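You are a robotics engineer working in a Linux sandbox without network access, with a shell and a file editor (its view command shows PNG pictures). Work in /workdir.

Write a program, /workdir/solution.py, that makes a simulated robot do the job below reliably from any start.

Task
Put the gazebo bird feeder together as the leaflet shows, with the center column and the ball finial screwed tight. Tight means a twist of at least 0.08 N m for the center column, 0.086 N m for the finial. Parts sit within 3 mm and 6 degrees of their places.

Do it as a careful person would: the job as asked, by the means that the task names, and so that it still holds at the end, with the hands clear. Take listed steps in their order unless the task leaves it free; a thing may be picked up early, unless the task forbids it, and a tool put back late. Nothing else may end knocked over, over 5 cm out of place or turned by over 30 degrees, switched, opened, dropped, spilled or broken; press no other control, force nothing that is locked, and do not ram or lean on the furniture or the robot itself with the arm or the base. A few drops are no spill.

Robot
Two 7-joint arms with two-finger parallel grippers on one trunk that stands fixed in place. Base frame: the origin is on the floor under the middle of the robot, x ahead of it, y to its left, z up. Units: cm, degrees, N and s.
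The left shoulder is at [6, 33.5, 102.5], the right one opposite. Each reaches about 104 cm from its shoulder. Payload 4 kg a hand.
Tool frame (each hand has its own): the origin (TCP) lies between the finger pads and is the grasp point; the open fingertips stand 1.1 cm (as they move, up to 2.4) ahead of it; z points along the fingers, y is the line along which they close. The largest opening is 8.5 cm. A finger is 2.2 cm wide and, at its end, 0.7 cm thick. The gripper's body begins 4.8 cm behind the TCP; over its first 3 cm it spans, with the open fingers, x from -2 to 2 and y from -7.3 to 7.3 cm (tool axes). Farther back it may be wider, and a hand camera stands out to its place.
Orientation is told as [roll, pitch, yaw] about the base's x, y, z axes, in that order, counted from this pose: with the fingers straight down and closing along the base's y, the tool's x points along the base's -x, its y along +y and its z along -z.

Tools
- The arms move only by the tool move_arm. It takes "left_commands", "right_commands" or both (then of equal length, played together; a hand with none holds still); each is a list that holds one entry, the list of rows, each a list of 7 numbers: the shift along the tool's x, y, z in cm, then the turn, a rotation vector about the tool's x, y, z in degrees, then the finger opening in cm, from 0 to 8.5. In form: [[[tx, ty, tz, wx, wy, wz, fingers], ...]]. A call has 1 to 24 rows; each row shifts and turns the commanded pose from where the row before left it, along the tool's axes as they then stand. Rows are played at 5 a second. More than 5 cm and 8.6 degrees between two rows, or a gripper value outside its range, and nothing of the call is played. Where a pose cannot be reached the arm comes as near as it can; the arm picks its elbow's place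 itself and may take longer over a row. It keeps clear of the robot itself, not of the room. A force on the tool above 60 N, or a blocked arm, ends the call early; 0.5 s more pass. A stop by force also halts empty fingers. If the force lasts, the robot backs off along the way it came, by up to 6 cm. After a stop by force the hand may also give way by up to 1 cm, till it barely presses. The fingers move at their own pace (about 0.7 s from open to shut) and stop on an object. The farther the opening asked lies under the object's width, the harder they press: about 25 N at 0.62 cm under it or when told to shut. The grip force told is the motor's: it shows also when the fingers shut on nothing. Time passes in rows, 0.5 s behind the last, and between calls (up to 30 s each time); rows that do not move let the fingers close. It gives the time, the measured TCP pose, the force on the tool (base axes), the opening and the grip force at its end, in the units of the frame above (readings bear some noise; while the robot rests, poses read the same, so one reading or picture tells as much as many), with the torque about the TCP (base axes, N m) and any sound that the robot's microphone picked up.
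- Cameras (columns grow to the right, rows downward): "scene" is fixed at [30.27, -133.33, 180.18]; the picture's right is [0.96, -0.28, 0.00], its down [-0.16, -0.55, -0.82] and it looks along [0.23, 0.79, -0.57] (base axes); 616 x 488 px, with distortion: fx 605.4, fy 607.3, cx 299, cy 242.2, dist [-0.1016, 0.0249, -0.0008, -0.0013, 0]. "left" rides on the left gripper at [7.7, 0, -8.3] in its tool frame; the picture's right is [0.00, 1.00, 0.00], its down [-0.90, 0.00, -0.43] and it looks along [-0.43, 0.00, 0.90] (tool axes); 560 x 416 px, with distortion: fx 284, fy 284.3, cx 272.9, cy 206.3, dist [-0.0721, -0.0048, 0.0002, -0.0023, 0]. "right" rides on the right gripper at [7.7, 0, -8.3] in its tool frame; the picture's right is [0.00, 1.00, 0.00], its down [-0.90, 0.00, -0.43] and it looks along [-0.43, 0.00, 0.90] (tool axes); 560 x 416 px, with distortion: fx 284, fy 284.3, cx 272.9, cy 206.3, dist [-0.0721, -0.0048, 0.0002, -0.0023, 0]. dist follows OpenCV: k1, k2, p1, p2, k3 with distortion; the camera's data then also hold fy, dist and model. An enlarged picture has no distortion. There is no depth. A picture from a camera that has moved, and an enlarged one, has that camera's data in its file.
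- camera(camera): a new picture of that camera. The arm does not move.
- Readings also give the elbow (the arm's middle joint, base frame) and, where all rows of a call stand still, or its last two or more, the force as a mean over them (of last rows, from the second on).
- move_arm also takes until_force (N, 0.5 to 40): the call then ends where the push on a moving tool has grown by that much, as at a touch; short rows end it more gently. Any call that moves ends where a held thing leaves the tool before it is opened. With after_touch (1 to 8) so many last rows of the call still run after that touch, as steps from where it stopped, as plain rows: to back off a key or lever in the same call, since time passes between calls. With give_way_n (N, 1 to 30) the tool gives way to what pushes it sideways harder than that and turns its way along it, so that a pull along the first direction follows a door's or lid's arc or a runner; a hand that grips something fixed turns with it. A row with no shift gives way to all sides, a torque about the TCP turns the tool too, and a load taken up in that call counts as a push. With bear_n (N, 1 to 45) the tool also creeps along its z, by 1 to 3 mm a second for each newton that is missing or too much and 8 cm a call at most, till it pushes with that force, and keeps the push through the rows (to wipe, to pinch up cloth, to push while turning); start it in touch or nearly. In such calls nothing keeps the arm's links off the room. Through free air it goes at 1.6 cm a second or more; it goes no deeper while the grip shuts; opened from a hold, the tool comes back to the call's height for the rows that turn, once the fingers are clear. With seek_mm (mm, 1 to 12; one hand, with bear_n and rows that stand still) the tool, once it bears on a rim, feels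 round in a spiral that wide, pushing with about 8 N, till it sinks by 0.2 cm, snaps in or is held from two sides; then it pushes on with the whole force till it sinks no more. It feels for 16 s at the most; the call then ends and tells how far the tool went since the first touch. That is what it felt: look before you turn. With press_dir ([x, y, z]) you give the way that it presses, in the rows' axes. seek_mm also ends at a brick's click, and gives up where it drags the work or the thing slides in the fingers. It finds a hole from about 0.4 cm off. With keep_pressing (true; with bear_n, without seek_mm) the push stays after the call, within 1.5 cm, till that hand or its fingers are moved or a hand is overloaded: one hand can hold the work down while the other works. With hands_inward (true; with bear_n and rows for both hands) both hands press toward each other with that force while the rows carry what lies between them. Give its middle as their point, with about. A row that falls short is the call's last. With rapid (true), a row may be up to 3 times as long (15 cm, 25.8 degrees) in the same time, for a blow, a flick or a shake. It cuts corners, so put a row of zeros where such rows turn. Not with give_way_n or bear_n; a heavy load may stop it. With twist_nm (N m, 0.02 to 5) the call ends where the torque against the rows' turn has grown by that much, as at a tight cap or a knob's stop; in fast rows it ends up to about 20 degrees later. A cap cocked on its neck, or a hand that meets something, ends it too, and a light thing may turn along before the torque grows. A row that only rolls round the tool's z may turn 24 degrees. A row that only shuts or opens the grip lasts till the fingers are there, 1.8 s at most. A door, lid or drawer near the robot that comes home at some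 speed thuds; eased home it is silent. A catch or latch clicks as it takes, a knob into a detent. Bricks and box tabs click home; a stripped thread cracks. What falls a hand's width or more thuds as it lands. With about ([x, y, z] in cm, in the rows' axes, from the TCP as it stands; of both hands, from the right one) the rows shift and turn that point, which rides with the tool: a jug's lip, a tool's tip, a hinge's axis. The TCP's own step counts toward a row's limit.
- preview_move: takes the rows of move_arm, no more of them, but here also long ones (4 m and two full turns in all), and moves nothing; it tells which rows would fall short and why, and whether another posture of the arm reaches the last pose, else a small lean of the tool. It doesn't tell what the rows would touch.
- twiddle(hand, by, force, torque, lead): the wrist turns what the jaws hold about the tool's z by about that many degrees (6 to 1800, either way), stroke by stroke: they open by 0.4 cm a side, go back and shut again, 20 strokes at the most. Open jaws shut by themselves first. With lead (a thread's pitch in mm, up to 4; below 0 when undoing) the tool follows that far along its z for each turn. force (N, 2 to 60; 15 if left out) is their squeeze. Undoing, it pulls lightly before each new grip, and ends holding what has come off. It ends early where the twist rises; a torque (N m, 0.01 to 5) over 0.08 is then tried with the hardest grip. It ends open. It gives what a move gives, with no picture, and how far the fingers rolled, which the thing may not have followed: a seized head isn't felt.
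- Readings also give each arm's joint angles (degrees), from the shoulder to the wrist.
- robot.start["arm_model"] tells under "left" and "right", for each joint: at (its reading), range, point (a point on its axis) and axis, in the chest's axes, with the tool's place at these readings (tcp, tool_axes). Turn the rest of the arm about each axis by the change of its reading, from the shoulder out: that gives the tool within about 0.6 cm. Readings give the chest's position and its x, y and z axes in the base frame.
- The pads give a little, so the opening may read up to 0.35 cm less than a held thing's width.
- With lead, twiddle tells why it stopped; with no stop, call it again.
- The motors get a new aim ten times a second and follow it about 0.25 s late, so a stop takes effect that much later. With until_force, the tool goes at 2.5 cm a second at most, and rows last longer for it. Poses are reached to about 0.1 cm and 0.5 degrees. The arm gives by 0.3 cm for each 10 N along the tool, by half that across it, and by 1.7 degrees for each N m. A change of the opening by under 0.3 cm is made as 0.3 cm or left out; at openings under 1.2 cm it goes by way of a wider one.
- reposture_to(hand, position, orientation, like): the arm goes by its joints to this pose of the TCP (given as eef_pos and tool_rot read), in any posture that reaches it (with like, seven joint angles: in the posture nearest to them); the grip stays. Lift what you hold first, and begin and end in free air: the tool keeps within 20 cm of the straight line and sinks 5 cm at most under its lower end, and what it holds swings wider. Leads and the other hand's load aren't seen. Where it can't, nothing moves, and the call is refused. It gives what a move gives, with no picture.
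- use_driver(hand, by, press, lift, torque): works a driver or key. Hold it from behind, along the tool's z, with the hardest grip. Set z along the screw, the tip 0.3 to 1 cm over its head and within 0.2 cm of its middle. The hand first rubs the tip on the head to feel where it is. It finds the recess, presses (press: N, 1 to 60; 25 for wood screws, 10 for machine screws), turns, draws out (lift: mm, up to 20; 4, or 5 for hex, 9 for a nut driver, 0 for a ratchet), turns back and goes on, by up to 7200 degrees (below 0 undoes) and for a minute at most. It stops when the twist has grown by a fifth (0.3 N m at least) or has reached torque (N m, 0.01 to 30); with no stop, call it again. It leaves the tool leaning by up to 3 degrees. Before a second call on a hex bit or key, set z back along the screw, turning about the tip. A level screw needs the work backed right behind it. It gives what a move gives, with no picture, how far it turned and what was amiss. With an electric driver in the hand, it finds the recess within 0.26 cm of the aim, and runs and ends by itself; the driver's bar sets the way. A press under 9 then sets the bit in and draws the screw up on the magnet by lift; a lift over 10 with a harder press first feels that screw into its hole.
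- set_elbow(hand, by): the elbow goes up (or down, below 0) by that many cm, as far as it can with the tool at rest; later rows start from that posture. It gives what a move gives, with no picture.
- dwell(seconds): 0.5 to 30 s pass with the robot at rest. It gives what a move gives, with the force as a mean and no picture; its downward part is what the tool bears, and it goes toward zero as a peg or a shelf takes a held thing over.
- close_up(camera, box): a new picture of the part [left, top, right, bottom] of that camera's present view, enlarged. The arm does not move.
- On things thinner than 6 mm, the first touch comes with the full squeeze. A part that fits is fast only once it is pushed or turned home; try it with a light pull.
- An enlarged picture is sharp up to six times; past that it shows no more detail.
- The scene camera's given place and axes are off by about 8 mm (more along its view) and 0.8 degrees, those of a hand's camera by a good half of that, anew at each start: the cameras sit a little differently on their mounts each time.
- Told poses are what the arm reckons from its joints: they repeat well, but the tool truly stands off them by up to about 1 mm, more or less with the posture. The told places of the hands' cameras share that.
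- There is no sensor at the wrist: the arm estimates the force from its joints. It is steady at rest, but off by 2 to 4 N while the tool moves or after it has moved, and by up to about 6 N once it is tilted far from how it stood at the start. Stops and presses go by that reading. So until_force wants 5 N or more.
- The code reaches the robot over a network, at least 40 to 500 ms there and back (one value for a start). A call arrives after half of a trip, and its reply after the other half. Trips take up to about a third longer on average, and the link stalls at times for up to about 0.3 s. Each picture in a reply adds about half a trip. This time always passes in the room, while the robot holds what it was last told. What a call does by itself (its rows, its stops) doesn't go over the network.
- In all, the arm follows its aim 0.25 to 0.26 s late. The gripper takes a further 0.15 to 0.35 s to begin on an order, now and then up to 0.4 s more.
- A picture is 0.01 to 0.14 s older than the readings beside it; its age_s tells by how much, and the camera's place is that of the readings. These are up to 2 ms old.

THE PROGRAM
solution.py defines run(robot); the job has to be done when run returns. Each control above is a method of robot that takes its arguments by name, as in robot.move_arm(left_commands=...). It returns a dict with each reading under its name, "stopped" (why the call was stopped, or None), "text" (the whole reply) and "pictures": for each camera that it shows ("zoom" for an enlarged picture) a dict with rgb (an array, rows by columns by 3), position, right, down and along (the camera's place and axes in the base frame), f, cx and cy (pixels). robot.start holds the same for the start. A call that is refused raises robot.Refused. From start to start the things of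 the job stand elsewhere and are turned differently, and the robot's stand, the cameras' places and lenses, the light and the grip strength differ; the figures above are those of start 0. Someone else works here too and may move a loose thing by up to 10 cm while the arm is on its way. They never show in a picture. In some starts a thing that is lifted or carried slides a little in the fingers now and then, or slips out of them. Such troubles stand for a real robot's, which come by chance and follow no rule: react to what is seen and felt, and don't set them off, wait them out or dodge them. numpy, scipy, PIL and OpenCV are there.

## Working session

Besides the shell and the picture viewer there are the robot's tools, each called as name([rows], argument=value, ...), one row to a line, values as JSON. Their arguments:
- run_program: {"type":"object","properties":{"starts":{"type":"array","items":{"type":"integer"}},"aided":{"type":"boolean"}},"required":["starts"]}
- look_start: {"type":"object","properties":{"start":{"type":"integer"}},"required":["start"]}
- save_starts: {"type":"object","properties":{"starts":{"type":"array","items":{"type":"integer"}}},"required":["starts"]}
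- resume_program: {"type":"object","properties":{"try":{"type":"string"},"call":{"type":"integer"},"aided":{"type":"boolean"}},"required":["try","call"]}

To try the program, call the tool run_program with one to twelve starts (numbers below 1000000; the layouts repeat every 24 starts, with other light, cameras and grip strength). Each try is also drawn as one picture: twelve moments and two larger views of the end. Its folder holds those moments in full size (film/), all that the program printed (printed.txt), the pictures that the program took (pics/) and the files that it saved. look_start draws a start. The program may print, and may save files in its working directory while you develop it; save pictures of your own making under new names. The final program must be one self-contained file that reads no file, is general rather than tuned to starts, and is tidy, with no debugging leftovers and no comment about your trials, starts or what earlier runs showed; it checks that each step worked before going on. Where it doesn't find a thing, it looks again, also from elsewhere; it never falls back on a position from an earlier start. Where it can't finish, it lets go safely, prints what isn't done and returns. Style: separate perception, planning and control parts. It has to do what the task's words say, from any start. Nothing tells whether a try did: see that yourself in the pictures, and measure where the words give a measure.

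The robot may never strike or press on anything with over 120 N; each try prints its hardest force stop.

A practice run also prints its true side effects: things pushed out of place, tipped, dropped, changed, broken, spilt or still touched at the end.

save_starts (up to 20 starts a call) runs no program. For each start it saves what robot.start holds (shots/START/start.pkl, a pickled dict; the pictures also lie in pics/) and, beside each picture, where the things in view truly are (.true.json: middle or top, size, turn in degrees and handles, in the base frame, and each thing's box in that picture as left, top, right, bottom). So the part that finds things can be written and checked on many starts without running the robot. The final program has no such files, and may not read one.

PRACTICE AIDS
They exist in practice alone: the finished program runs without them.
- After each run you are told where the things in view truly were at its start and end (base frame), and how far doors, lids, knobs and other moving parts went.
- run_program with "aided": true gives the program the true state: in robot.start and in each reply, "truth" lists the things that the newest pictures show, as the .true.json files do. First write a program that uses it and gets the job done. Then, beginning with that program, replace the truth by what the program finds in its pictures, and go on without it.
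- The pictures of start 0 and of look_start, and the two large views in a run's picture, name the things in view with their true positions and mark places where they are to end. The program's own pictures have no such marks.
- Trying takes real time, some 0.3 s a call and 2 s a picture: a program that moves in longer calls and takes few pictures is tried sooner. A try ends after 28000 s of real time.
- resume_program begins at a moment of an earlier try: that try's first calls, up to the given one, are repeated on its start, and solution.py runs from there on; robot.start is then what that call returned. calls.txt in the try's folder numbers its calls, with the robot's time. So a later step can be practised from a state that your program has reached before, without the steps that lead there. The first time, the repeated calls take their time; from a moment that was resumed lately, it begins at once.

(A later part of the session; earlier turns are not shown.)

```bash
cd /workdir && ls && wc -l src/*.py dev/*.py && cat runs/013_start0/log.txt | tail -60
```

```text
__pycache__
dev
kin0.py
lib0.py
m1.png
m2.png
m3.png
mk.sh
mont.py
pics
pk.py
runs
shots
solution.py
src
start0
tests
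tr.py
  247 src/00_head.py
  138 src/10_kit.py
  317 src/20_perception.py
  379 src/30_planning.py
  166 src/40_control.py
  196 src/50_job.py
   24 dev/common.py
   35 dev/m_base.py
   12 dev/m_base2.py
   32 dev/m_parts.py
   42 dev/m_parts2.py
   85 dev/meas.py
   11 dev/t_cal.py
   16 dev/t_find.py
   45 dev/t_plan.py
   13 dev/t_rail.py
   12 dev/t_why.py
   72 dev/tail.py
 1842 total
21    r 15r [57.02 -3.79 83.23] -49/-19.3/-0.2 F [ 0. -1.  0.] Tz -0.05 g 4.85 0 q [ 14  55 -13  64  -8  68 -68] t 92.4  ["right joints allow a turn about the tool's z of"]
22    look r 1246.2
  track finial [53.41  0.48 75.83] yaw 40.2 lean [ 36.9 -43.6] moved [ 0.07 -0.05 -0.  ] [ 0.   0.  -0.6] sup ['0.80/65'] 
23    r 9r [56.24 -2.9  79.13] -50/-18.9/0.1 F [ 0.  0. -0.] Tz -0.1 g 4.85 0 q [ 16  57 -13  68  -8  62 -68] t 95.2  ["right joints allow a turn about the tool's z of"]
24    r 4r [55.82 -2.36 77.3 ] -50/-19.3/-0.1 F [-2. -1. -1.] Tz -0.08 g 4.85 0 q [ 16  59 -13  68  -9  60 -68] t 96.6  ["right joints allow a turn about the tool's z of"]
25    r 2r [55.59 -2.18 76.67] -50/-19.3/-0.2 F [-1.  0.  2.] Tz -0.14 g 4.85 0 q [ 16  59 -13  69  -9  59 -68] t 97.6  ["right joints allow a turn about the tool's z of"]
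26    r 1r [55.68 -2.21 76.72] -50/-18.9/0.1 F [-0. -0.  1.] Tz -0.01 g 3.07 22 q [ 16  59 -12  69  -9  58 -68] t 99.5  ["right joints allow a turn about the tool's z of"]
27    r 7r [55.62 -2.19 80.27] -50/-18.9/0.2 F [ 0. -0. -0.] Tz -0.2 g 3.07 21 q [ 16  56 -12  68  -9  62 -69] t 101.5  ["right joints allow a turn about the tool's z of"]
28    r 11r [45.21 19.31 94.94] -20/36.5/0.2 F [-1. -0. -1.] Tz 0.18 g 3.07 22 q [ 73  50  10  57  30  73 -96] t 105.1  ["right joints allow a turn about the tool's z of"]
29    r 10r [55.33 37.71 80.87] 15/74.8/-0.0 F [-2. -0. -0.] Tz 0.11 g 3.07 22 q [  83   84   34   48   66   39 -124] t 107.8  ["right joints allow a turn about the tool's z of"]
30    r set_elbow [55.33 37.75 80.96] 15/74.9/0.1 F [-2. -0.  2.] Tz 0.21 g 3.07 22 q [  78   82   18   48   83   46 -127] t 109.3  ['right hand out of reach, approached as far as the arm can']
31    r 13r [55.29 37.77 77.6 ] 15/75.4/0.5 F [-2. -1.  5.] Tz 0.14 g 3.07 22 q [  78   86   19   44   83   47 -129] t 112.5  ["right joints allow a turn about the tool's z of"]
# leave | call 31 real 95
32    r 1r [55.29 37.76 77.25] 15/75.4/0.5 F [-0.  1.  1.] Tz 0.02 g 4.85 0 q [  78   87   19   44   83   47 -129] t 113.7  ["right joints allow a turn about the tool's z of"]
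33    r 8r [48.73 35.99 79.18] 15/75.4/0.5 F [-1. -1.  1.] Tz 0.25 g 4.85 0 q [  86   80   20   58   84   49 -138] t 115.9  ["right joints allow a turn about the tool's z of"]
# take right base [74.7  -1.32 73.94] yaw 56.3 lean [0. 0.] pick -4/15.0/-0.0 place [69.46 -6.65 77.5 ] -9/15.0/0.0 cost 0.0 | call 33 real 97
34    r 7r [45.45 24.01 91.17] 10/60.6/2.1 F [-1.  1.  1.] Tz -0.03 g 6.85 0 q [  84   50   13   88   79   44 -131] t 118.4  ["right joints allow a turn about the tool's z of"]
35    r 7r [55.12 11.68 91.45] 0/28.1/1.9 F [ 0. -2.  1.] Tz 0.25 g 6.85 0 q [ 44  43 -13  76  41  49 -77] t 120.4  ["right joints allow a turn about the tool's z of"]
36    r 10r [72.15 -6.73 84.38] -4/15.1/0.0 F [-2.  0.  0.] Tz 0.04 g 6.85 0 q [ 16  58 -21  56  30  58 -44] t 123.0  ["right joints allow a turn about the tool's z of"]
37    r set_elbow [72.13 -6.7  84.39] -4/15.2/-0.1 F [-1.  1. -1.] Tz -0.04 g 6.85 0 q [ 20  57 -12  56  22  56 -40] t 124.2  ['right hand out of reach, approached as far as the arm can']
38    look r 357.8
  track base [74.72 -1.4  73.92] yaw 56.3 lean [0. 0.] moved [ 0.02 -0.08 -0.01] [-0.   0.   0.1] sup ['0.99/349'] ERR [ 0.02 -0.1  -0.08] yaw 0.3 truetilt 0
39    r 10r [73.32 -6.82 79.94] -4/15.2/-0.1 F [-0. -2. -0.] Tz 0.09 g 6.85 0 q [ 20  61 -12  55  22  53 -39] t 127.1  ["right joints allow a turn about the tool's z of"]
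40    r 4r [73.82 -6.76 78.08] -3/14.8/0.1 F [-1. -1.  0.] Tz 0.06 g 6.85 0 q [ 20  63 -12  53  22  52 -38] t 128.5  ["right joints allow a turn about the tool's z of"]
41    r 2r [73.96 -6.8  77.47] -4/14.8/0.1 F [-0.  1. -0.] Tz 0.1 g 6.85 0 q [ 20  64 -11  53  22  52 -39] t 129.5  ["right joints allow a turn about the tool's z of"]
42    r 1r [73.9  -6.77 77.5 ] -4/14.7/0.1 F [-1.  2.  0.] Tz 0.18 g 5.48 25 q [ 20  64 -11  53  22  52 -39] t 131.7  ["right joints allow a turn about the tool's z of"]
43    r 7r [69.41 -6.66 77.4 ] -9/15.0/-0.3 F [1. 0. 1.] Tz 0.06 g 5.48 25 q [ 23  59  -8  65  22  46 -49] t 134.4  ["right joints allow a turn about the tool's z of"]
# leave | call 43 real 114
44    r 1r [69.42 -6.66 77.47] -9/15.2/0.2 F [-2. -1. -1.] Tz 0.2 g 6.85 0 q [ 23  58  -8  65  22  46 -49] t 136.3  ["right joints allow a turn about the tool's z of"]
45    r 8r [67.55 -6.33 84.26] -9/15.2/0.3 F [-1. -2. -1.] Tz 0.08 g 6.85 0 q [ 23  51  -9  67  20  51 -48] t 138.5  ["right joints allow a turn about the tool's z of"]
# fit_part center column | call 45 real 118
# take left center column [59.26 27.31 74.6 ] yaw -98.1 lean [0. 0.] pick -53/30.0/-0.0 place [70.5  -1.03 92.82] -54/30.5/-0.1 cost 0.3 | call 45 real 118
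46    r 16r [ 50.26 -38.06 110.2 ] -115/-24.5/-0.1 F [ 2. -1.  1.] Tz -0.01 g 6.85 0 q [-20  16   5  83 -26  82 -86] t 142.7  ["right joints allow a turn about the tool's z of"]
47    r 1r [ 50.24 -38.04 110.18] -115/-24.6/0.0 F [ 0. -0.  2.] Tz -0.11 g 8.51 0 q [-20  15   5  83 -26  82 -86] t 144.1  ["right joints allow a turn about the tool's z of"]
48    l 24r [57.07 30.32 98.48] -53/30.0/0.2 F [-2.  1.  0.] Tz 0.15 g 3.15 0 q [-38  26 -35  98 -15  45  70] t 149.5  ["left joints allow a turn about the tool's z of"]
49    l set_elbow [57.07 30.32 98.5 ] -53/30.0/0.1 F [-2.  2.  1.] Tz 0.07 g 3.15 0 q [-32  25 -26  98 -21  47  75] t 150.8  ['left hand out of reach, approached as far as the arm can']
50    look l 1108.1
  track post rack [55.91 18.72 74.  ] yaw -98.0 lean [0. 0.] moved [-0.01 -0.03 -0.01] [0.  0.  0.1] sup ['1.00/204'] 
!!! MISHAP the center column is not where it was
Traceback (most recent call last):
  File "solution.py", line 1512, in run
    else: job.run()
          ~~~~~~~^^
  File "solution.py", line 1436, in run
    self.fit_part(self.steps[0])
    ~~~~~~~~~~~~~^^^^^^^^^^^^^^^
  File "solution.py", line 1495, in g
    return f(self,*a,**k)
  File "solution.py", line 1402, in fit_part
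    arm, part = self.carry(transfer, step.entry), transfer.part
                ~~~~~~~~~~^^^^^^^^^^^^^^^^^^^^^^
  File "solution.py", line 1323, in carry
    arm = self.take(transfer)
  File "solution.py", line 1495, in g
    return f(self,*a,**k)
  File "solution.py", line 1307, in take
    raise Mishap(f"the {part.kind.name} is not where it was")
<run_path>.Mishap: the center column is not where it was

end real 127
```

```bash
cd /workdir && cat src/00_head.py src/10_kit.py
```

```text
"""Assembles the gazebo bird feeder: column, seed tube, railings, posts, eave ring, roof, finial.

The file has six parts: geometry, the kit's shapes, perception, planning, control, and the job.
Lengths are in cm, angles in degrees, forces in N, all in the robot's base frame unless told otherwise.
"""
import functools
import itertools
from dataclasses import dataclass

import cv2
import numpy as np
from scipy.sparse.csgraph import dijkstra
from scipy.spatial import ConvexHull
from scipy.spatial.transform import Rotation

# ======================================================================================================
# Geometry
# ======================================================================================================

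X_AXIS, Y_AXIS, UP = np.eye(3)
FINGERS_DOWN = np.diag([1.0, -1.0, -1.0])
DICE = np.random.default_rng(0)


def length(v):
    return np.linalg.norm(v, axis=-1)


def unit(v):
    return v / np.maximum(length(v), 1e-12)[..., None]


def heading(degrees):
    """Level unit vector(s) at that angle from the x axis."""
    a = np.radians(degrees)
    return np.stack([np.cos(a), np.sin(a), np.zeros_like(a)], -1)


def bearing(v):
    return np.degrees(np.arctan2(v[..., 1], v[..., 0]))


def arccos(x):
    return np.degrees(np.arccos(np.clip(x, -1, 1)))


def wrap(angle, period=360.0):
    return (angle + period / 2) % period - period / 2


def along(axis, amounts):
    return np.multiply.outer(amounts, axis)


def turn(rotvec):
    """Rotation matrices of rotation vectors given in degrees."""
    rotvec = np.array(rotvec, float)
    return Rotation.from_rotvec(rotvec.reshape(-1, 3), degrees=True).as_matrix().reshape(rotvec.shape + (3,))


def turn_of(matrix):
    return Rotation.from_matrix(np.array(matrix)).as_rotvec(degrees=True)


class Frame:
    """A rigid placement, or an array of them: origin p, and axes as the columns of R."""

    def __init__(self, p=(0, 0, 0), R=np.eye(3)):
        p, R = np.asarray(p, float), np.asarray(R, float)
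        count = np.broadcast_shapes(p.shape[:-1], R.shape[:-2])
        self.p, self.R = np.broadcast_to(p, count + (3,)), np.broadcast_to(R, count + (3, 3))

    @staticmethod
    def upright(p, yaw=0.0):
        return Frame(p, turn(along(UP, yaw)))

    @staticmethod
    def step(six):
        """The placement reached by a shift and a rotation vector."""
        return Frame(six[..., :3], turn(six[..., 3:]))

    @staticmethod
    def join(frames):
        return Frame(np.concatenate([f.p.reshape(-1, 3) for f in frames]),
                     np.concatenate([f.R.reshape(-1, 3, 3) for f in frames]))

    def __len__(self):
        return len(self.p)

    def __getitem__(self, index):
        return Frame(self.p[index], self.R[index])

    def __mul__(self, other):
        return Frame(self.p + (self.R @ other.p[..., None])[..., 0], self.R @ other.R)

    def inverse(self):
        return Frame(R=self.R.swapaxes(-1, -2)) * Frame(-self.p)

    def out(self, points):
        """Rows of points, given in this frame, in the outer frame."""
        return points @ self.R.swapaxes(-1, -2) + self.p[..., None, :]

    def into(self, points):
        return (points - self.p[..., None, :]) @ self.R

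    def shifted(self, shift):
        return Frame(self.p + shift, self.R)

    def motion(self, six):
        """The motion of the outer frame's points that a step in this frame's axes makes."""
        return self * Frame.step(six) * self.inverse()

    @property
    def z(self):
        return self.R[..., 2]

    @property
    def yaw(self):
        return bearing(self.R[..., 0])


def spin(degrees):
    return Frame(R=turn(along(UP, degrees)))


def tool_frame(p, azimuth, tilt=0.0, roll=0.0):
    """Tool placement with the camera on the azimuth's side and the fingers tilted toward that side."""
    return Frame(p, turn(along(UP, azimuth)) @ turn(along(X_AXIS, roll)) @ turn(along(-Y_AXIS, tilt)) @ FINGERS_DOWN)


class Shape:
    """A body made of convex pieces, with the edges and outlines that a camera can see of it."""

    EDGE_SPACING = 0.5

    def __init__(self):
        self.pieces = []
        self.corners = np.zeros((0, 3))
        self.creases = np.zeros((0, 2, 3))
        self.rounds = np.zeros((0, 3))
        self.balls = []

    def solid(self, corners):
        self.pieces.append(ConvexHull(corners))
        self.corners = np.vstack([self.corners, corners])
        return self

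    def line(self, a, b):
        count = max(1, int(length(b - a) / self.EDGE_SPACING))
        points = a + along(b - a, (np.arange(count) + 0.5) / count)
        self.creases = np.vstack([self.creases, [(p, unit(b - a)) for p in points]])
        return self

    def loop(self, corners):
        for a, b in zip(corners, np.roll(corners, 1, 0)):
            self.line(a, b)
        return self

    def circle(self, centre, radius):
        angles = np.linspace(0, 360, max(8, int(2 * np.pi * radius / self.EDGE_SPACING)), endpoint=False)
        self.creases = np.vstack([self.creases, np.stack([centre + radius * heading(angles), heading(angles + 90)], 1)])
        return self

    def prism(self, bottom, top):
        for a, b in zip(bottom, top):
            self.line(a, b)
        return self.loop(bottom).loop(top).solid(np.vstack([bottom, top]))

    def cone(self, r0, z0, r1, z1):
        count = max(2, int((z1 - z0) / self.EDGE_SPACING * 1.5))
        t = (np.arange(count) + 0.5) / count
        rounds = np.stack([r0 + (r1 - r0) * t, z0 + (z1 - z0) * t, np.full(count, (r1 - r0) / (z1 - z0))], 1)
        self.rounds = np.vstack([self.rounds, rounds])
        return self.solid(np.vstack([polygon(r0, z0, 12), polygon(r1, z1, 12)]))

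    def ball(self, radius, z):
        self.balls.append((radius, z))
        latitudes = np.radians([-67, -22, 22, 67])
        return self.solid(np.vstack([polygon(radius * np.cos(a), z + radius * np.sin(a), 8) for a in latitudes]))

    def planes(self):
        """The pieces' face equations as one array: face, piece, coefficient."""
        faces = [np.unique(piece.equations.round(4), axis=0) for piece in self.pieces]
        most = max(map(len, faces))
        return np.stack([np.resize(f, (most, 4)) for f in faces], 1).astype(np.float32)

    def skin(self):
        """Points all over the surface, about 1 cm apart."""
        points = [self.corners, self.creases[:, 0]]
        for piece in self.pieces:
            for triangle in piece.points[piece.simplices]:
                n = int(length(triangle - np.roll(triangle, 1, 0)).max() / 0.7) + 1
                shares = [(i, j, n - i - j) for i in range(n + 1) for j in range(n + 1 - i)]
                points.append(np.array(shares) / n @ triangle)
        points = np.vstack(points)
        return points[np.unique((points / 0.9).round(), axis=0, return_index=True)[1]]

    def over_faces(self, points):
        return self.planes[..., :3] @ points.reshape(-1, 3).T.astype(np.float32) + self.planes[..., 3:]

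    def distance(self, points):
        """How far the points lie outside, at least; below 0 inside."""
        return self.over_faces(points).max(0).min(0).reshape(points.shape[:-1])

    def hides(self, eye, points, margin):
        """Whether the body, grown by the margin, lies between the eye and each point."""
        a, b = self.over_faces(points) - margin, self.over_faces(eye) - margin
        crossing = a / np.where(a == b, 1e-9, a - b)
        enter = np.where(a > 0, np.where(b > 0, 2, crossing), 0).max(0)
        leave = np.where(b > 0, crossing, 1).min(0)
        return (enter < np.minimum(leave, 1)).any(0)

    def outline(self, eyes):
        """Points and directions of the edges, and of the round parts' outlines as each of the eyes sees them."""
        eyes = eyes.reshape(-1, 1, 3)
        points, tangents = ([np.broadcast_to(c, (len(eyes),) + c.shape)] for c in self.creases.swapaxes(0, 1))
        r, z, slope = self.rounds.T
        grazing = (r + slope * (eyes[..., 2] - z)) / np.maximum(length(eyes[..., :2]), 1e-6)
        for side in (1, -1):
            outward = heading(bearing(eyes) + side * arccos(grazing))
            points.append(outward * np.where(abs(grazing) < 1, r, 0)[..., None] + along(UP, z))
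            tangents.append(unit(outward * slope[:, None] + UP))
        for radius, height in self.balls:
            sight = eyes - UP * height
            u = unit(np.cross(sight, (0.6, 0.64, 0.48)))
            ring = heading(np.arange(0, 360, 12.0))
            outward = ring[:, :1] * u + ring[:, 1:2] * np.cross(unit(sight), u)
            near = (radius / length(sight))[..., None]
            points.append(UP * height + radius * (near * unit(sight) + np.sqrt(1 - near ** 2) * outward))
            tangents.append(np.cross(unit(sight), outward))
        return np.concatenate(points, 1), np.concatenate(tangents, 1)


def polygon(radius, z, sides=6):
    return radius * heading(np.arange(sides) * 360 / sides) + UP * z


def rectangle(x0, x1, y0, y1, z):
    return np.array([(x0, y0, z), (x1, y0, z), (x1, y1, z), (x0, y1, z)], float)


def box(x0, x1, y0, y1, z0, z1):
    return rectangle(x0, x1, y0, y1, z0), rectangle(x0, x1, y0, y1, z1)


# ======================================================================================================
# The kit's shapes. A part's origin is the middle of its foot; a hexagon has a corner on its x axis.
# ======================================================================================================

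TABLE = 74.0
SIX_WAYS = np.arange(0.0, 360.0, 60.0)
FLOOR = 1.2
POST_SEATS = Frame(polygon(7.2, FLOOR))
RAILING_SEATS = Frame.upright(6.235 * heading(SIX_WAYS + 30) + UP * FLOOR, SIX_WAYS + 120)


def base_shape():
    shape = Shape().prism(polygon(10, 0), polygon(10, FLOOR)).prism(polygon(9.4, FLOOR), polygon(9.4, 2.6))
    for hole, slot in zip(polygon(7.2, 2.6), RAILING_SEATS):
        shape.circle(hole, 0.85).loop(slot.out(rectangle(-2.36, 2.36, -0.51, 0.51, 2.6 - FLOOR)))
    return shape.circle(UP * 2.6, 2.89)


def column_shape():
    return Shape().cone(0.8, 0, 0.8, 18.8).cone(0.8, 18.8, 0.5, 19.2).cone(0.27, 19.2, 0.27, 20.7).circle(UP * 0, 0.8)


def tube_shape():
    return Shape().cone(2.8, 0, 2.8, 9.6).circle(UP * 0, 2.8).circle(UP * 9.6, 2.8).circle(UP * 9.6, 2.5)


def post_shape():
    shape = Shape().cone(0.8, 0, 0.8, 9.5).cone(0.45, 9.5, 0.45, 10.3).cone(0.45, 10.3, 0.2, 10.8)
    return shape.circle(UP * 0, 0.8).circle(UP * 9.5, 0.8)


def ring_shape():
    shape = Shape()
    rims = np.array([polygon(radius, z) for radius in (8.8, 5.6) for z in (0, 1.4)])
    for rim in rims:
        shape.loop(rim)
    for i, hole in enumerate(polygon(7.2, 1.4)):
        shape.solid(rims[:, [i - 1, i]].reshape(-1, 3)).circle(hole, 0.59)
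    return shape


def roof_shape():
    shape = Shape().prism(polygon(10.8, 1.1), polygon(2.2, 7.4)).prism(polygon(2.2, 7.4), polygon(2.2, 9.4))
    return shape.loop(polygon(1.0, 9.4)).solid(np.vstack([polygon(5.5, 0), polygon(5.5, 1.1)]))


def finial_shape():
    return Shape().cone(1.8, 0, 1.8, 0.4).cone(1.8, 0.4, 1.05, 1.35).cone(1.05, 1.35, 1.05, 1.8).ball(1.6, 3.1) \
        .circle(UP * 0, 1.8).circle(UP * 0.4, 1.8)


def lying(height, dip=0.0):
    """Placement over the table of a part on its side, with its top end dipping by that angle."""
    return Frame(UP * height, turn(X_AXIS * (90 + dip)))


@dataclass(eq=False)
class Kind:
    """A sort of thing: its looks, the turn about z that leaves it alike (0: any), and the ways it can rest."""
    name: str
    shape: Shape
    colour: str
    period: float
    rests: tuple = (Frame(),)
    contents: tuple = ()


BASE = Kind("base", base_shape(), "white", 60)
COLUMN = Kind("center column", column_shape(), "brown", 0, (lying(0.8),))
TUBE = Kind("seed tube", tube_shape(), "glass", 0, (Frame(), lying(2.8)))
RAILING = Kind("railing", Shape().prism(*box(-2.3, 2.3, -0.45, 0.45, 0, 5.4)), "green", 180, (lying(0.45), Frame()))
POST = Kind("post", post_shape(), "white", 0, (lying(0.8), Frame()))
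RING = Kind("eave ring", ring_shape(), "white", 60)
ROOF = Kind("roof", roof_shape(), "wood", 60)
FINIAL = Kind("finial", finial_shape(), "white", 0, (lying(1.83, 4.2), Frame()))
RAILING_RACK = Kind("railing rack", Shape().prism(*box(-9.7, 9.7, -4.1, 4.1, 0, 2.35)), "wood", 180, contents=tuple(
    (RAILING, Frame((x, y, 0.6))) for x in (-6.2, 0, 6.2) for y in (-2.2, 2.2)))
POST_RACK = Kind("post rack", Shape().prism(*box(-11.2, 6.85, -4.3, 4.3, 0, 2.3)), "wood", 360, contents=(
    (COLUMN, Frame((-8.95, 2.1, 0.6))), *((POST, Frame((x, y, 0.6))) for x in (-4.4, 0, 4.4) for y in (-2.1, 2.1))))


def fingertip(opening):
    """How far the fingertips stand ahead of the TCP."""
    return np.interp(opening, (0, 3, 5.6, 8.5), (2.4, 2.3, 1.95, 1.1))


@functools.lru_cache(maxsize=None)
def hand_kind(opening):
    """The gripper with its camera and the wrist, in the tool frame."""
    tip, gap = fingertip(opening), opening / 2
    shape = Shape().cone(4.6, -36, 4.6, -20).cone(4.0, -20, 3.8, -9.7)
    shape.solid(np.vstack([rectangle(-1.6, 1.6, -1.7, 1.7, -4.8), rectangle(-1.6, 1.6, -5, 5, -9.7)]))
    blocks = [(-5.5, -3, -1.7, 1.7, -11.7, -7.8), (6.3, 10.1, -1.7, 1.7, -11.3, -7.8), (3, 7, -1, 1, -12.2, -9.5),
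              (3.6, 8.7, -4.7, 4.7, -17, -13.3)]
    linkage = np.array([(1.2, gap, tip - 3.6), (1.2, gap + 1.35, tip - 3.6), (1.4, gap + 3.05, tip - 4.4),
                        (1.5, 6.5 + 0.16 * gap, tip - 9), (1.5, 6, tip - 10.3), (1.95, 0.7 * gap + 1, tip - 5.6),
                        (1.95, 1, -8.5)])
    for side in (1, -1):
        blocks += [(-1.1, 1.1, side * gap, side * (gap + 0.75), tip - 0.6, tip),
                   (-1.1, 1.1, side * gap, side * (gap + 1.35), tip - 3.6, tip - 0.6)]
        shape.solid(np.vstack([linkage * (1, side, 1), linkage * (-1, side, 1)]))
    for block in blocks:
        shape.solid(np.vstack(box(*block)))
    return Kind("hand", shape, "black", 360)


class Thing:
    """A thing in the room. Those that sit in it are its riders and move with it."""

    def __init__(self, kind, frame):
        self.kind, self.frame = kind, frame
        self.riders = [Thing(content, frame * seat) for content, seat in kind.contents]

    @property
    def family(self):
        return [self] + self.riders

    @property
    def skin(self):
        return self.frame.out(self.kind.shape.skin)

    @property
    def middle(self):
        skin = self.skin
        return (skin.min(0) + skin.max(0)) / 2

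    def move(self, motion):
        for thing in self.family:
            thing.frame = motion * thing.frame

    def move_to(self, frame):
        self.move(frame * self.frame.inverse())


def families(things):
    return [member for thing in things for member in thing.family]
```

```bash
cd /workdir && cat src/20_perception.py
```

```text
# ======================================================================================================
# Perception: colours tell roughly where a thing lies, its edges tell exactly
# ======================================================================================================

WORK_AREA = np.mgrid[46:102:0.8, -66:66:0.8, TABLE:TABLE + 1].reshape(3, -1).T
VIEW_DOUBT = np.array([0.04, 0.04, 0.04, 0.04, 0.04, 0.04])
MOUNT_DOUBT = np.array([0.3, 0.3, 0.8, 0.5, 0.5, 0.5])
EDGE_WAYS = 8
DARK = 40


class View:
    """An enlarged picture with its camera's place, and the robot's hands as they stood."""

    def __init__(self, picture, side, mounts, hands):
        u, _, vt = np.linalg.svd(np.array([picture["right"], picture["down"], picture["along"]]).T)
        self.told = Frame(picture["position"], u @ vt)
        self.side, self.mounts, self.hands = side, mounts, hands
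        self.correct(mounts[side])
        self.focal, self.centre = picture["f"], np.array([picture["cx"], picture["cy"]])
        self.rgb = cv2.GaussianBlur(np.asarray(picture["rgb"], np.float32), (0, 0), 0.9)
        self.size = np.array(self.rgb.shape[1::-1])
        self.slopes = np.gradient(np.log(self.rgb + DARK), axis=(1, 0))
        self.grain = max(float(np.median(length(np.hypot(*self.slopes)))), 0.004)
        self.edge_maps = {}

    def correct(self, correction):
        self.correction, self.camera = correction, self.told * Frame.step(correction)

    def project(self, points):
        """Pixels of the points, and the cm that a pixel spans there."""
        local = self.camera.into(points)
        scale = np.maximum(local[..., 2], 1.0) / self.focal
        return local[..., :2] / scale[..., None] + self.centre, scale

    def shows(self, pixels):
        return ((pixels > 3) & (pixels < self.size - 4)).all(-1)

    def read(self, layers, pixels, layer=0):
        u, v = np.moveaxis(np.clip(pixels.round(), 0, self.size - 1).astype(int), -1, 0)
        return layers[layer, v, u]

    def edge_map(self, slack):
        """For each direction, how clearly an edge runs that way within so many pixels."""
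        if 0 not in self.edge_maps:
            normals = heading(np.arange(EDGE_WAYS) * 180 / EDGE_WAYS + 90).astype(np.float32)
            across = np.array([length(self.slopes[0] * x + self.slopes[1] * y) for x, y, _ in normals])
            excess = np.maximum(across - 1.8 * np.roll(across, EDGE_WAYS // 2, 0) - self.grain, 0)
            self.edge_maps[0] = excess / (excess + 2 * self.grain)
        if slack not in self.edge_maps:
            disc = cv2.getStructuringElement(cv2.MORPH_ELLIPSE, (2 * slack + 1, 2 * slack + 1))
            self.edge_maps[slack] = np.array([cv2.GaussianBlur(cv2.dilate(layer, disc), (0, 0), slack * 0.6)
                                              for layer in self.edge_maps[0]])
        return self.edge_maps[slack]

    def edginess(self, points, tangents, slack):
        """How clearly the picture has each of these edges, give or take slack cm."""
        pixels, scale = self.project(points)
        way = bearing(self.project(points + 0.05 * tangents)[0] - pixels) * EDGE_WAYS / 180
        layers = self.edge_map(int(min(slack / np.median(scale), 20)))
        return self.read(layers, pixels, way.round().astype(int) % EDGE_WAYS) * self.shows(pixels)

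    def nearest_edges(self, points, tangents, reach):
        """For each model edge: the direction across it, how many cm off the picture's edge lies, and how surely."""
        pixels, scale = self.project(points)
        run = unit(self.project(points + 0.05 * tangents)[0] - pixels)
        across = run[:, ::-1] * (-1, 1)
        span = max(reach / np.median(scale), 2.0)
        steps = np.arange(-np.ceil(span) - 2, np.ceil(span) + 3)
        grid = (pixels[:, None] + across[:, None] * steps[:, None]).astype(np.float32)
        profile = np.mean([cv2.remap(self.rgb, grid + (k * run[:, None]).astype(np.float32), None, cv2.INTER_CUBIC,
                                     borderMode=cv2.BORDER_REPLICATE) for k in (-1.5, 0, 1.5)], 0)
        slope = length(profile[:, 2:] - profile[:, :-2]) / 2
        before, peak, after, steps = slope[:, :-2], slope[:, 1:-1], slope[:, 2:], steps[2:-2]
        contrast = peak / (profile[:, 2:-2].mean(2) + DARK)
        strength = ((peak >= before) & (peak > after)) * np.clip(contrast / self.grain / 4 - 0.35, 0, 1)
        best = np.arange(len(points)), (strength * np.exp(-(steps / span) ** 2)).argmax(1)
        offset = steps[best[1]] + (before - after)[best] / np.minimum((before - 2 * peak + after)[best], -1e-9) / 2
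        normal = np.c_[across, -(across * (pixels - self.centre)).sum(1) / self.focal] @ self.camera.R.T
        return normal, offset * scale, strength[best] * self.shows(pixels), np.hypot(0.04, 0.4 * scale)

    def sees(self, points, things):
        return self.shows(self.project(points)[0]) & in_sight(self.camera.p, points, self.hands + things)

    def edges_of(self, members, things):
        """Points and directions of the members' edges that this view can show."""
        outlines = [(m.frame, *m.kind.shape.outline(m.frame.into(self.camera.p))) for m in members]
        points = np.vstack([frame.out(p[0]) for frame, p, _ in outlines])
        tangents = np.vstack([t[0] @ frame.R.T for frame, _, t in outlines])
        seen = self.sees(points, list({*things, *members}))
        seen &= length(np.cross(tangents, unit(points - self.camera.p))) > 0.25
        return points[seen], tangents[seen]

    def colours(self):
        """For each colour of the kit, how much each pixel has it. The table top is the standard."""
        spots = WORK_AREA[::23][self.sees(WORK_AREA[::23], [])]
        table = self.read(self.rgb[None], self.project(spots)[0]) if len(spots) > 20 else self.rgb.reshape(-1, 3)
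        red, green, blue = np.moveaxis(np.log((self.rgb + 4) / (np.percentile(table, 40, 0) + 4)), -1, 0)

        def above(value, low, high):
            return np.clip((value - low) / (high - low), 0, 1)[None]

        warm, leafy = above(red - blue, 0.25, 0.5), above(green - np.maximum(red, blue), 0.05, 0.2)
        plain = (1 - warm) * (1 - leafy)
        return {"white": plain * above(green, 0.3, 0.7), "wood": warm * above(red, 0.0, 0.4), "green": leafy,
                "brown": warm * above(-green, -0.4, 0.0),
                "glass": (1 - warm) * above(green - red, 0.02, 0.1) * above(blue - green, -0.2, -0.1)}


def in_sight(eye, points, things):
    """Which of the points none of the things hides from the eye."""
    seen = np.ones(len(points), bool)
    for thing in things:
        if thing.kind is not TUBE and seen.any():
            start = eye + 2.5 * unit(points[seen] - eye)
            margin = 0.15 if thing.kind.name == "hand" else -0.06
            seen[seen] = ~thing.kind.shape.hides(thing.frame.into(start), thing.frame.into(points[seen]), margin)
    return seen


@dataclass
class Guess:
    """A thing whose placement is in doubt by so much: shifts along, and turns about, the axes."""
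    thing: Thing
    axes: Frame
    doubt: tuple

    @staticmethod
    def resting(thing, shift, yaw):
        return Guess(thing, Frame(thing.middle), (shift, shift, 0.03, 0.01, 0.01, yaw))

    @staticmethod
    def held(thing, tool, slide, swing):
        """Between the pads a thing can slide and swing, but hardly do anything else."""
        return Guess(thing, tool * Frame(UP), (slide, 0.04, slide, 0.3 + swing / 5, swing, 0.3 + swing / 5))


def best_step(members, axes, doubt, views, things):
    """The step, within the doubt, that brings the members' edges into best agreement with the pictures."""
    edges = [(view, *view.edges_of(members, things)) for view in views]
    stride = 1 + sum(len(points) for _, points, _ in edges) // 300
    edges = [(view, points[::stride], tangents[::stride]) for view, points, tangents in edges if len(points)]
    best = np.zeros((1, 6))
    for spread in (1.0, 0.35, 0.12) if edges else ():
        trials = np.vstack([best, best[DICE.integers(len(best), size=700)] + DICE.normal(0, spread, (700, 6))])
        motions = axes.motion(trials * doubt)
        slack = 0.3 * spread * max(doubt[:3])
        scores = np.hstack([view.edginess(motions.out(points), tangents @ motions.R.swapaxes(1, 2), slack)
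                            for view, points, tangents in edges]).mean(1) - 0.004 * (trials ** 2).sum(1)
        best = trials[np.argsort(-scores)[:10]]
    return best[0] * doubt


def search(guess, views, things):
    """Move the guessed thing to the best place within its doubt."""
    guess.thing.move(guess.axes.motion(best_step(guess.thing.family, guess.axes, guess.doubt, views, things)))
    fit([guess], views, things, (0.25, 0.15, 0.1))


def fit(guesses, views, things, reaches=(0.3, 0.2, 0.12, 0.08), calibrate=False):
    """Lay the guessed things' edges on those in the pictures by robust least squares.

    Each view's place is an unknown too and, to calibrate, so is how each camera sits on its hand.
    """
    mounts = views[0].mounts
    sides = list(mounts) if calibrate else []
    doubt = np.array([g.doubt for g in guesses] + [VIEW_DOUBT] * len(views) + [MOUNT_DOUBT] * len(sides))
    state = np.array([np.zeros(6)] * len(guesses) + [view.correction - mounts[view.side] for view in views]
                     + [mounts[side] for side in sides])
    origins = [guess.thing.frame for guess in guesses]

    def effect(axes, points, normals):
        normals = normals @ axes.R
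        return np.c_[normals, np.radians(np.cross(axes.into(points), normals))]

    for reach in reaches:
        rows = []
        for (i, guess), (j, view) in itertools.product(enumerate(guesses), enumerate(views, len(guesses))):
            points, tangents = view.edges_of(guess.thing.family, things)
            if len(points):
                normals, *match = view.nearest_edges(points, tangents, reach)
                effects = np.zeros((len(points),) + state.shape)
                effects[:, i] = effect(guess.axes, points, normals)
                effects[:, j] = -effect(view.camera, points, normals)
                if calibrate:
                    effects[:, sides.index(view.side) - len(sides)] = effects[:, j]
                rows.append((effects.reshape(len(points), -1), *match))
        if not rows:
            return
        effects, offsets, strength, noise = (np.concatenate(column) for column in zip(*rows))
        change = np.zeros(state.size)
        for tolerance in (reach, reach / 2, reach / 4):
            weights = strength / noise ** 2 / (1 + ((offsets - effects @ change) / np.maximum(tolerance, noise)) ** 2) ** 2
            change = np.linalg.solve(effects.T * weights @ effects + np.diag(doubt.ravel() ** -2.0),
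                                     effects.T @ (weights * offsets) - (state / doubt ** 2).ravel())
        state = state + change.reshape(state.shape)
        mounts.update(zip(sides, state[len(guesses) + len(views):]))
        for guess, origin, step in zip(guesses, origins, state):
            guess.thing.move_to(guess.axes.motion(step) * origin)
        for view, step in zip(views, state[len(guesses):]):
            view.correct(mounts[view.side] + step)


def support(members, views, things):
    """The share of the members' edges that the pictures bear out, and how many edge points could be seen."""
    found = []
    for view in views:
        points, tangents = view.edges_of(members, things)
        if len(points):
            _, offsets, strength, noise = view.nearest_edges(points, tangents, 0.1)
            found += list((abs(offsets) < 2.2 * noise) & (strength > 0.15) & (view.edginess(points, tangents, 0.1) > 0.1))
    return (np.mean(found) if found else 0.0), len(found)


def colour_score(kind, frames, views, things):
    """How well each placement covers pixels of the kind's colours and leaves none just around it."""
    model = Thing(kind, Frame())
    skin = kind.shape.skin
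    outward = unit(skin - skin.mean(0))
    fringe = np.vstack([skin + 1.5 * outward, skin - 1.5 * outward])
    fringe = fringe[(kind.shape.distance(fringe) > 0.8) & (abs(frames[0].out(fringe)[:, 2] - TABLE - 1) < 1.5)]
    probes = [(fringe, kind.colour, -0.7)]
    colours = sorted({member.kind.colour for member in model.family})
    for colour in colours:
        points = np.vstack([m.skin * 0.9 + m.middle * 0.1 if m.kind is kind else m.skin * 0.4 + m.middle * 0.6
                            for m in model.family if m.kind.colour == colour])
        probes.append((points, colour, 1 / len(colours)))
    score = 0
    for points, colour, weight in probes:
        points = frames.out(DICE.permutation(points)[:max(6, min(60, 300000 // len(frames)))])
        total = count = 0
        for view in views:
            pixels = view.project(points)[0]
            free = view.shows(pixels) * view.read(free_map(view, things), pixels)
            total, count = total + (view.read(view.colours[colour], pixels) * free).sum(1), count + free.sum(1)
        score = score + weight * total / (count + 0.3 * points.shape[1])
    return score


def free_map(view, things):
    """Marks the pixels that neither the hands nor the known things cover."""
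    free = np.ones(view.size[::-1], np.uint8)
    for thing in view.hands + things:
        for piece in thing.kind.shape.pieces:
            pixels, scale = view.project(thing.frame.out(piece.points))
            if scale.min() * view.focal > 1.5:
                cv2.fillConvexPoly(free, cv2.convexHull(pixels.round().astype(np.int32)), 0)
    return free[None]


def edge_score(kind, frames, views, slack):
    total = count = 0
    for view in views:
        points, tangents = kind.shape.outline(frames.into(view.camera.p))
        chosen = DICE.permutation(points.shape[1])[:80]
        points, tangents = frames.out(points[:, chosen]), tangents[:, chosen] @ frames.R.swapaxes(1, 2)
        total = total + view.edginess(points, tangents, slack).mean(1)
        count = count + view.shows(view.project(points)[0]).mean(1)
    return total / (count + 0.3)


def find(kind, views, things, rests=None):
    """Look all over the table for one more thing of that kind. Gives the likeliest and its support."""
    best, best_merit = (None, 0.0), 0.0
    for rest in rests or kind.rests:
        period = kind.period if rest.z[2] > 0.9 else 360
        yaws = np.arange(0, max(period, 1), 10)
        centred = rest.shifted(-rest.out(kind.shape.skin).mean(0) * (1, 1, 0))
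        spots = WORK_AREA
        for ways, kept in ((yaws[::4], 300), (yaws, 600)):
            places, turns = np.repeat(spots, len(ways), 0), np.tile(ways, len(spots))
            frames = Frame.upright(places, turns) * centred
            scores = colour_score(kind, frames, views, things)
            top = np.argsort(-scores)[:kept]
            spots = np.unique(places[top], axis=0)
        frames, places, turns = frames[top], places[top], turns[top]
        scores = scores[top] + edge_score(kind, frames, views, 0.4)
        for _ in range(4):
            i = scores.argmax()
            thing = Thing(kind, frames[i])
            for view in views:
                view.correct(view.mounts[view.side])
            search(Guess.resting(thing, 0.6, 5), views, things)
            share, count = support(thing.family, views, things)
            merit = share * count / (count + 20) + colour_score(kind, thing.frame[None], views, things)[0]
            if merit > best_merit:
                best, best_merit = (thing, share), merit
            scores[(length(places - places[i]) < 2.5) & (abs(wrap(turns - turns[i], period or 360)) < 25)] = -np.inf
    return best


def calibrate(found, views):
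    """Work out how the cameras sit on the hands from things that they saw from several sides."""
    members = families(found)
    for view in views:
        view.correct(view.correction - best_step(members, view.camera, MOUNT_DOUBT, [view], members))
    for reaches in ((0.6, 0.6, 0.4, 0.3), (0.5, 0.3, 0.2, 0.1, 0.1)):
        fit([Guess.resting(thing, 1, 5) for thing in found], views, members, reaches, calibrate=True)


def track(guesses, views, things):
    """Update things from new views. Each comes with a narrow guess, and a wide one that counts if clearly better."""
    chosen = []
    for narrow, wide in guesses:
        thing, expected = narrow.thing, narrow.thing.frame
        fit([narrow], views, things)
        unmoved = support(thing.family, views, things)[0]
        search(wide, views, things)
        share, count = support(thing.family, views, things)
        moved = (share - unmoved) * count > 6 + 0.05 * count
        if not moved:
            thing.move_to(expected)
        chosen.append(wide if moved else narrow)
    fit(chosen, views, things)
```

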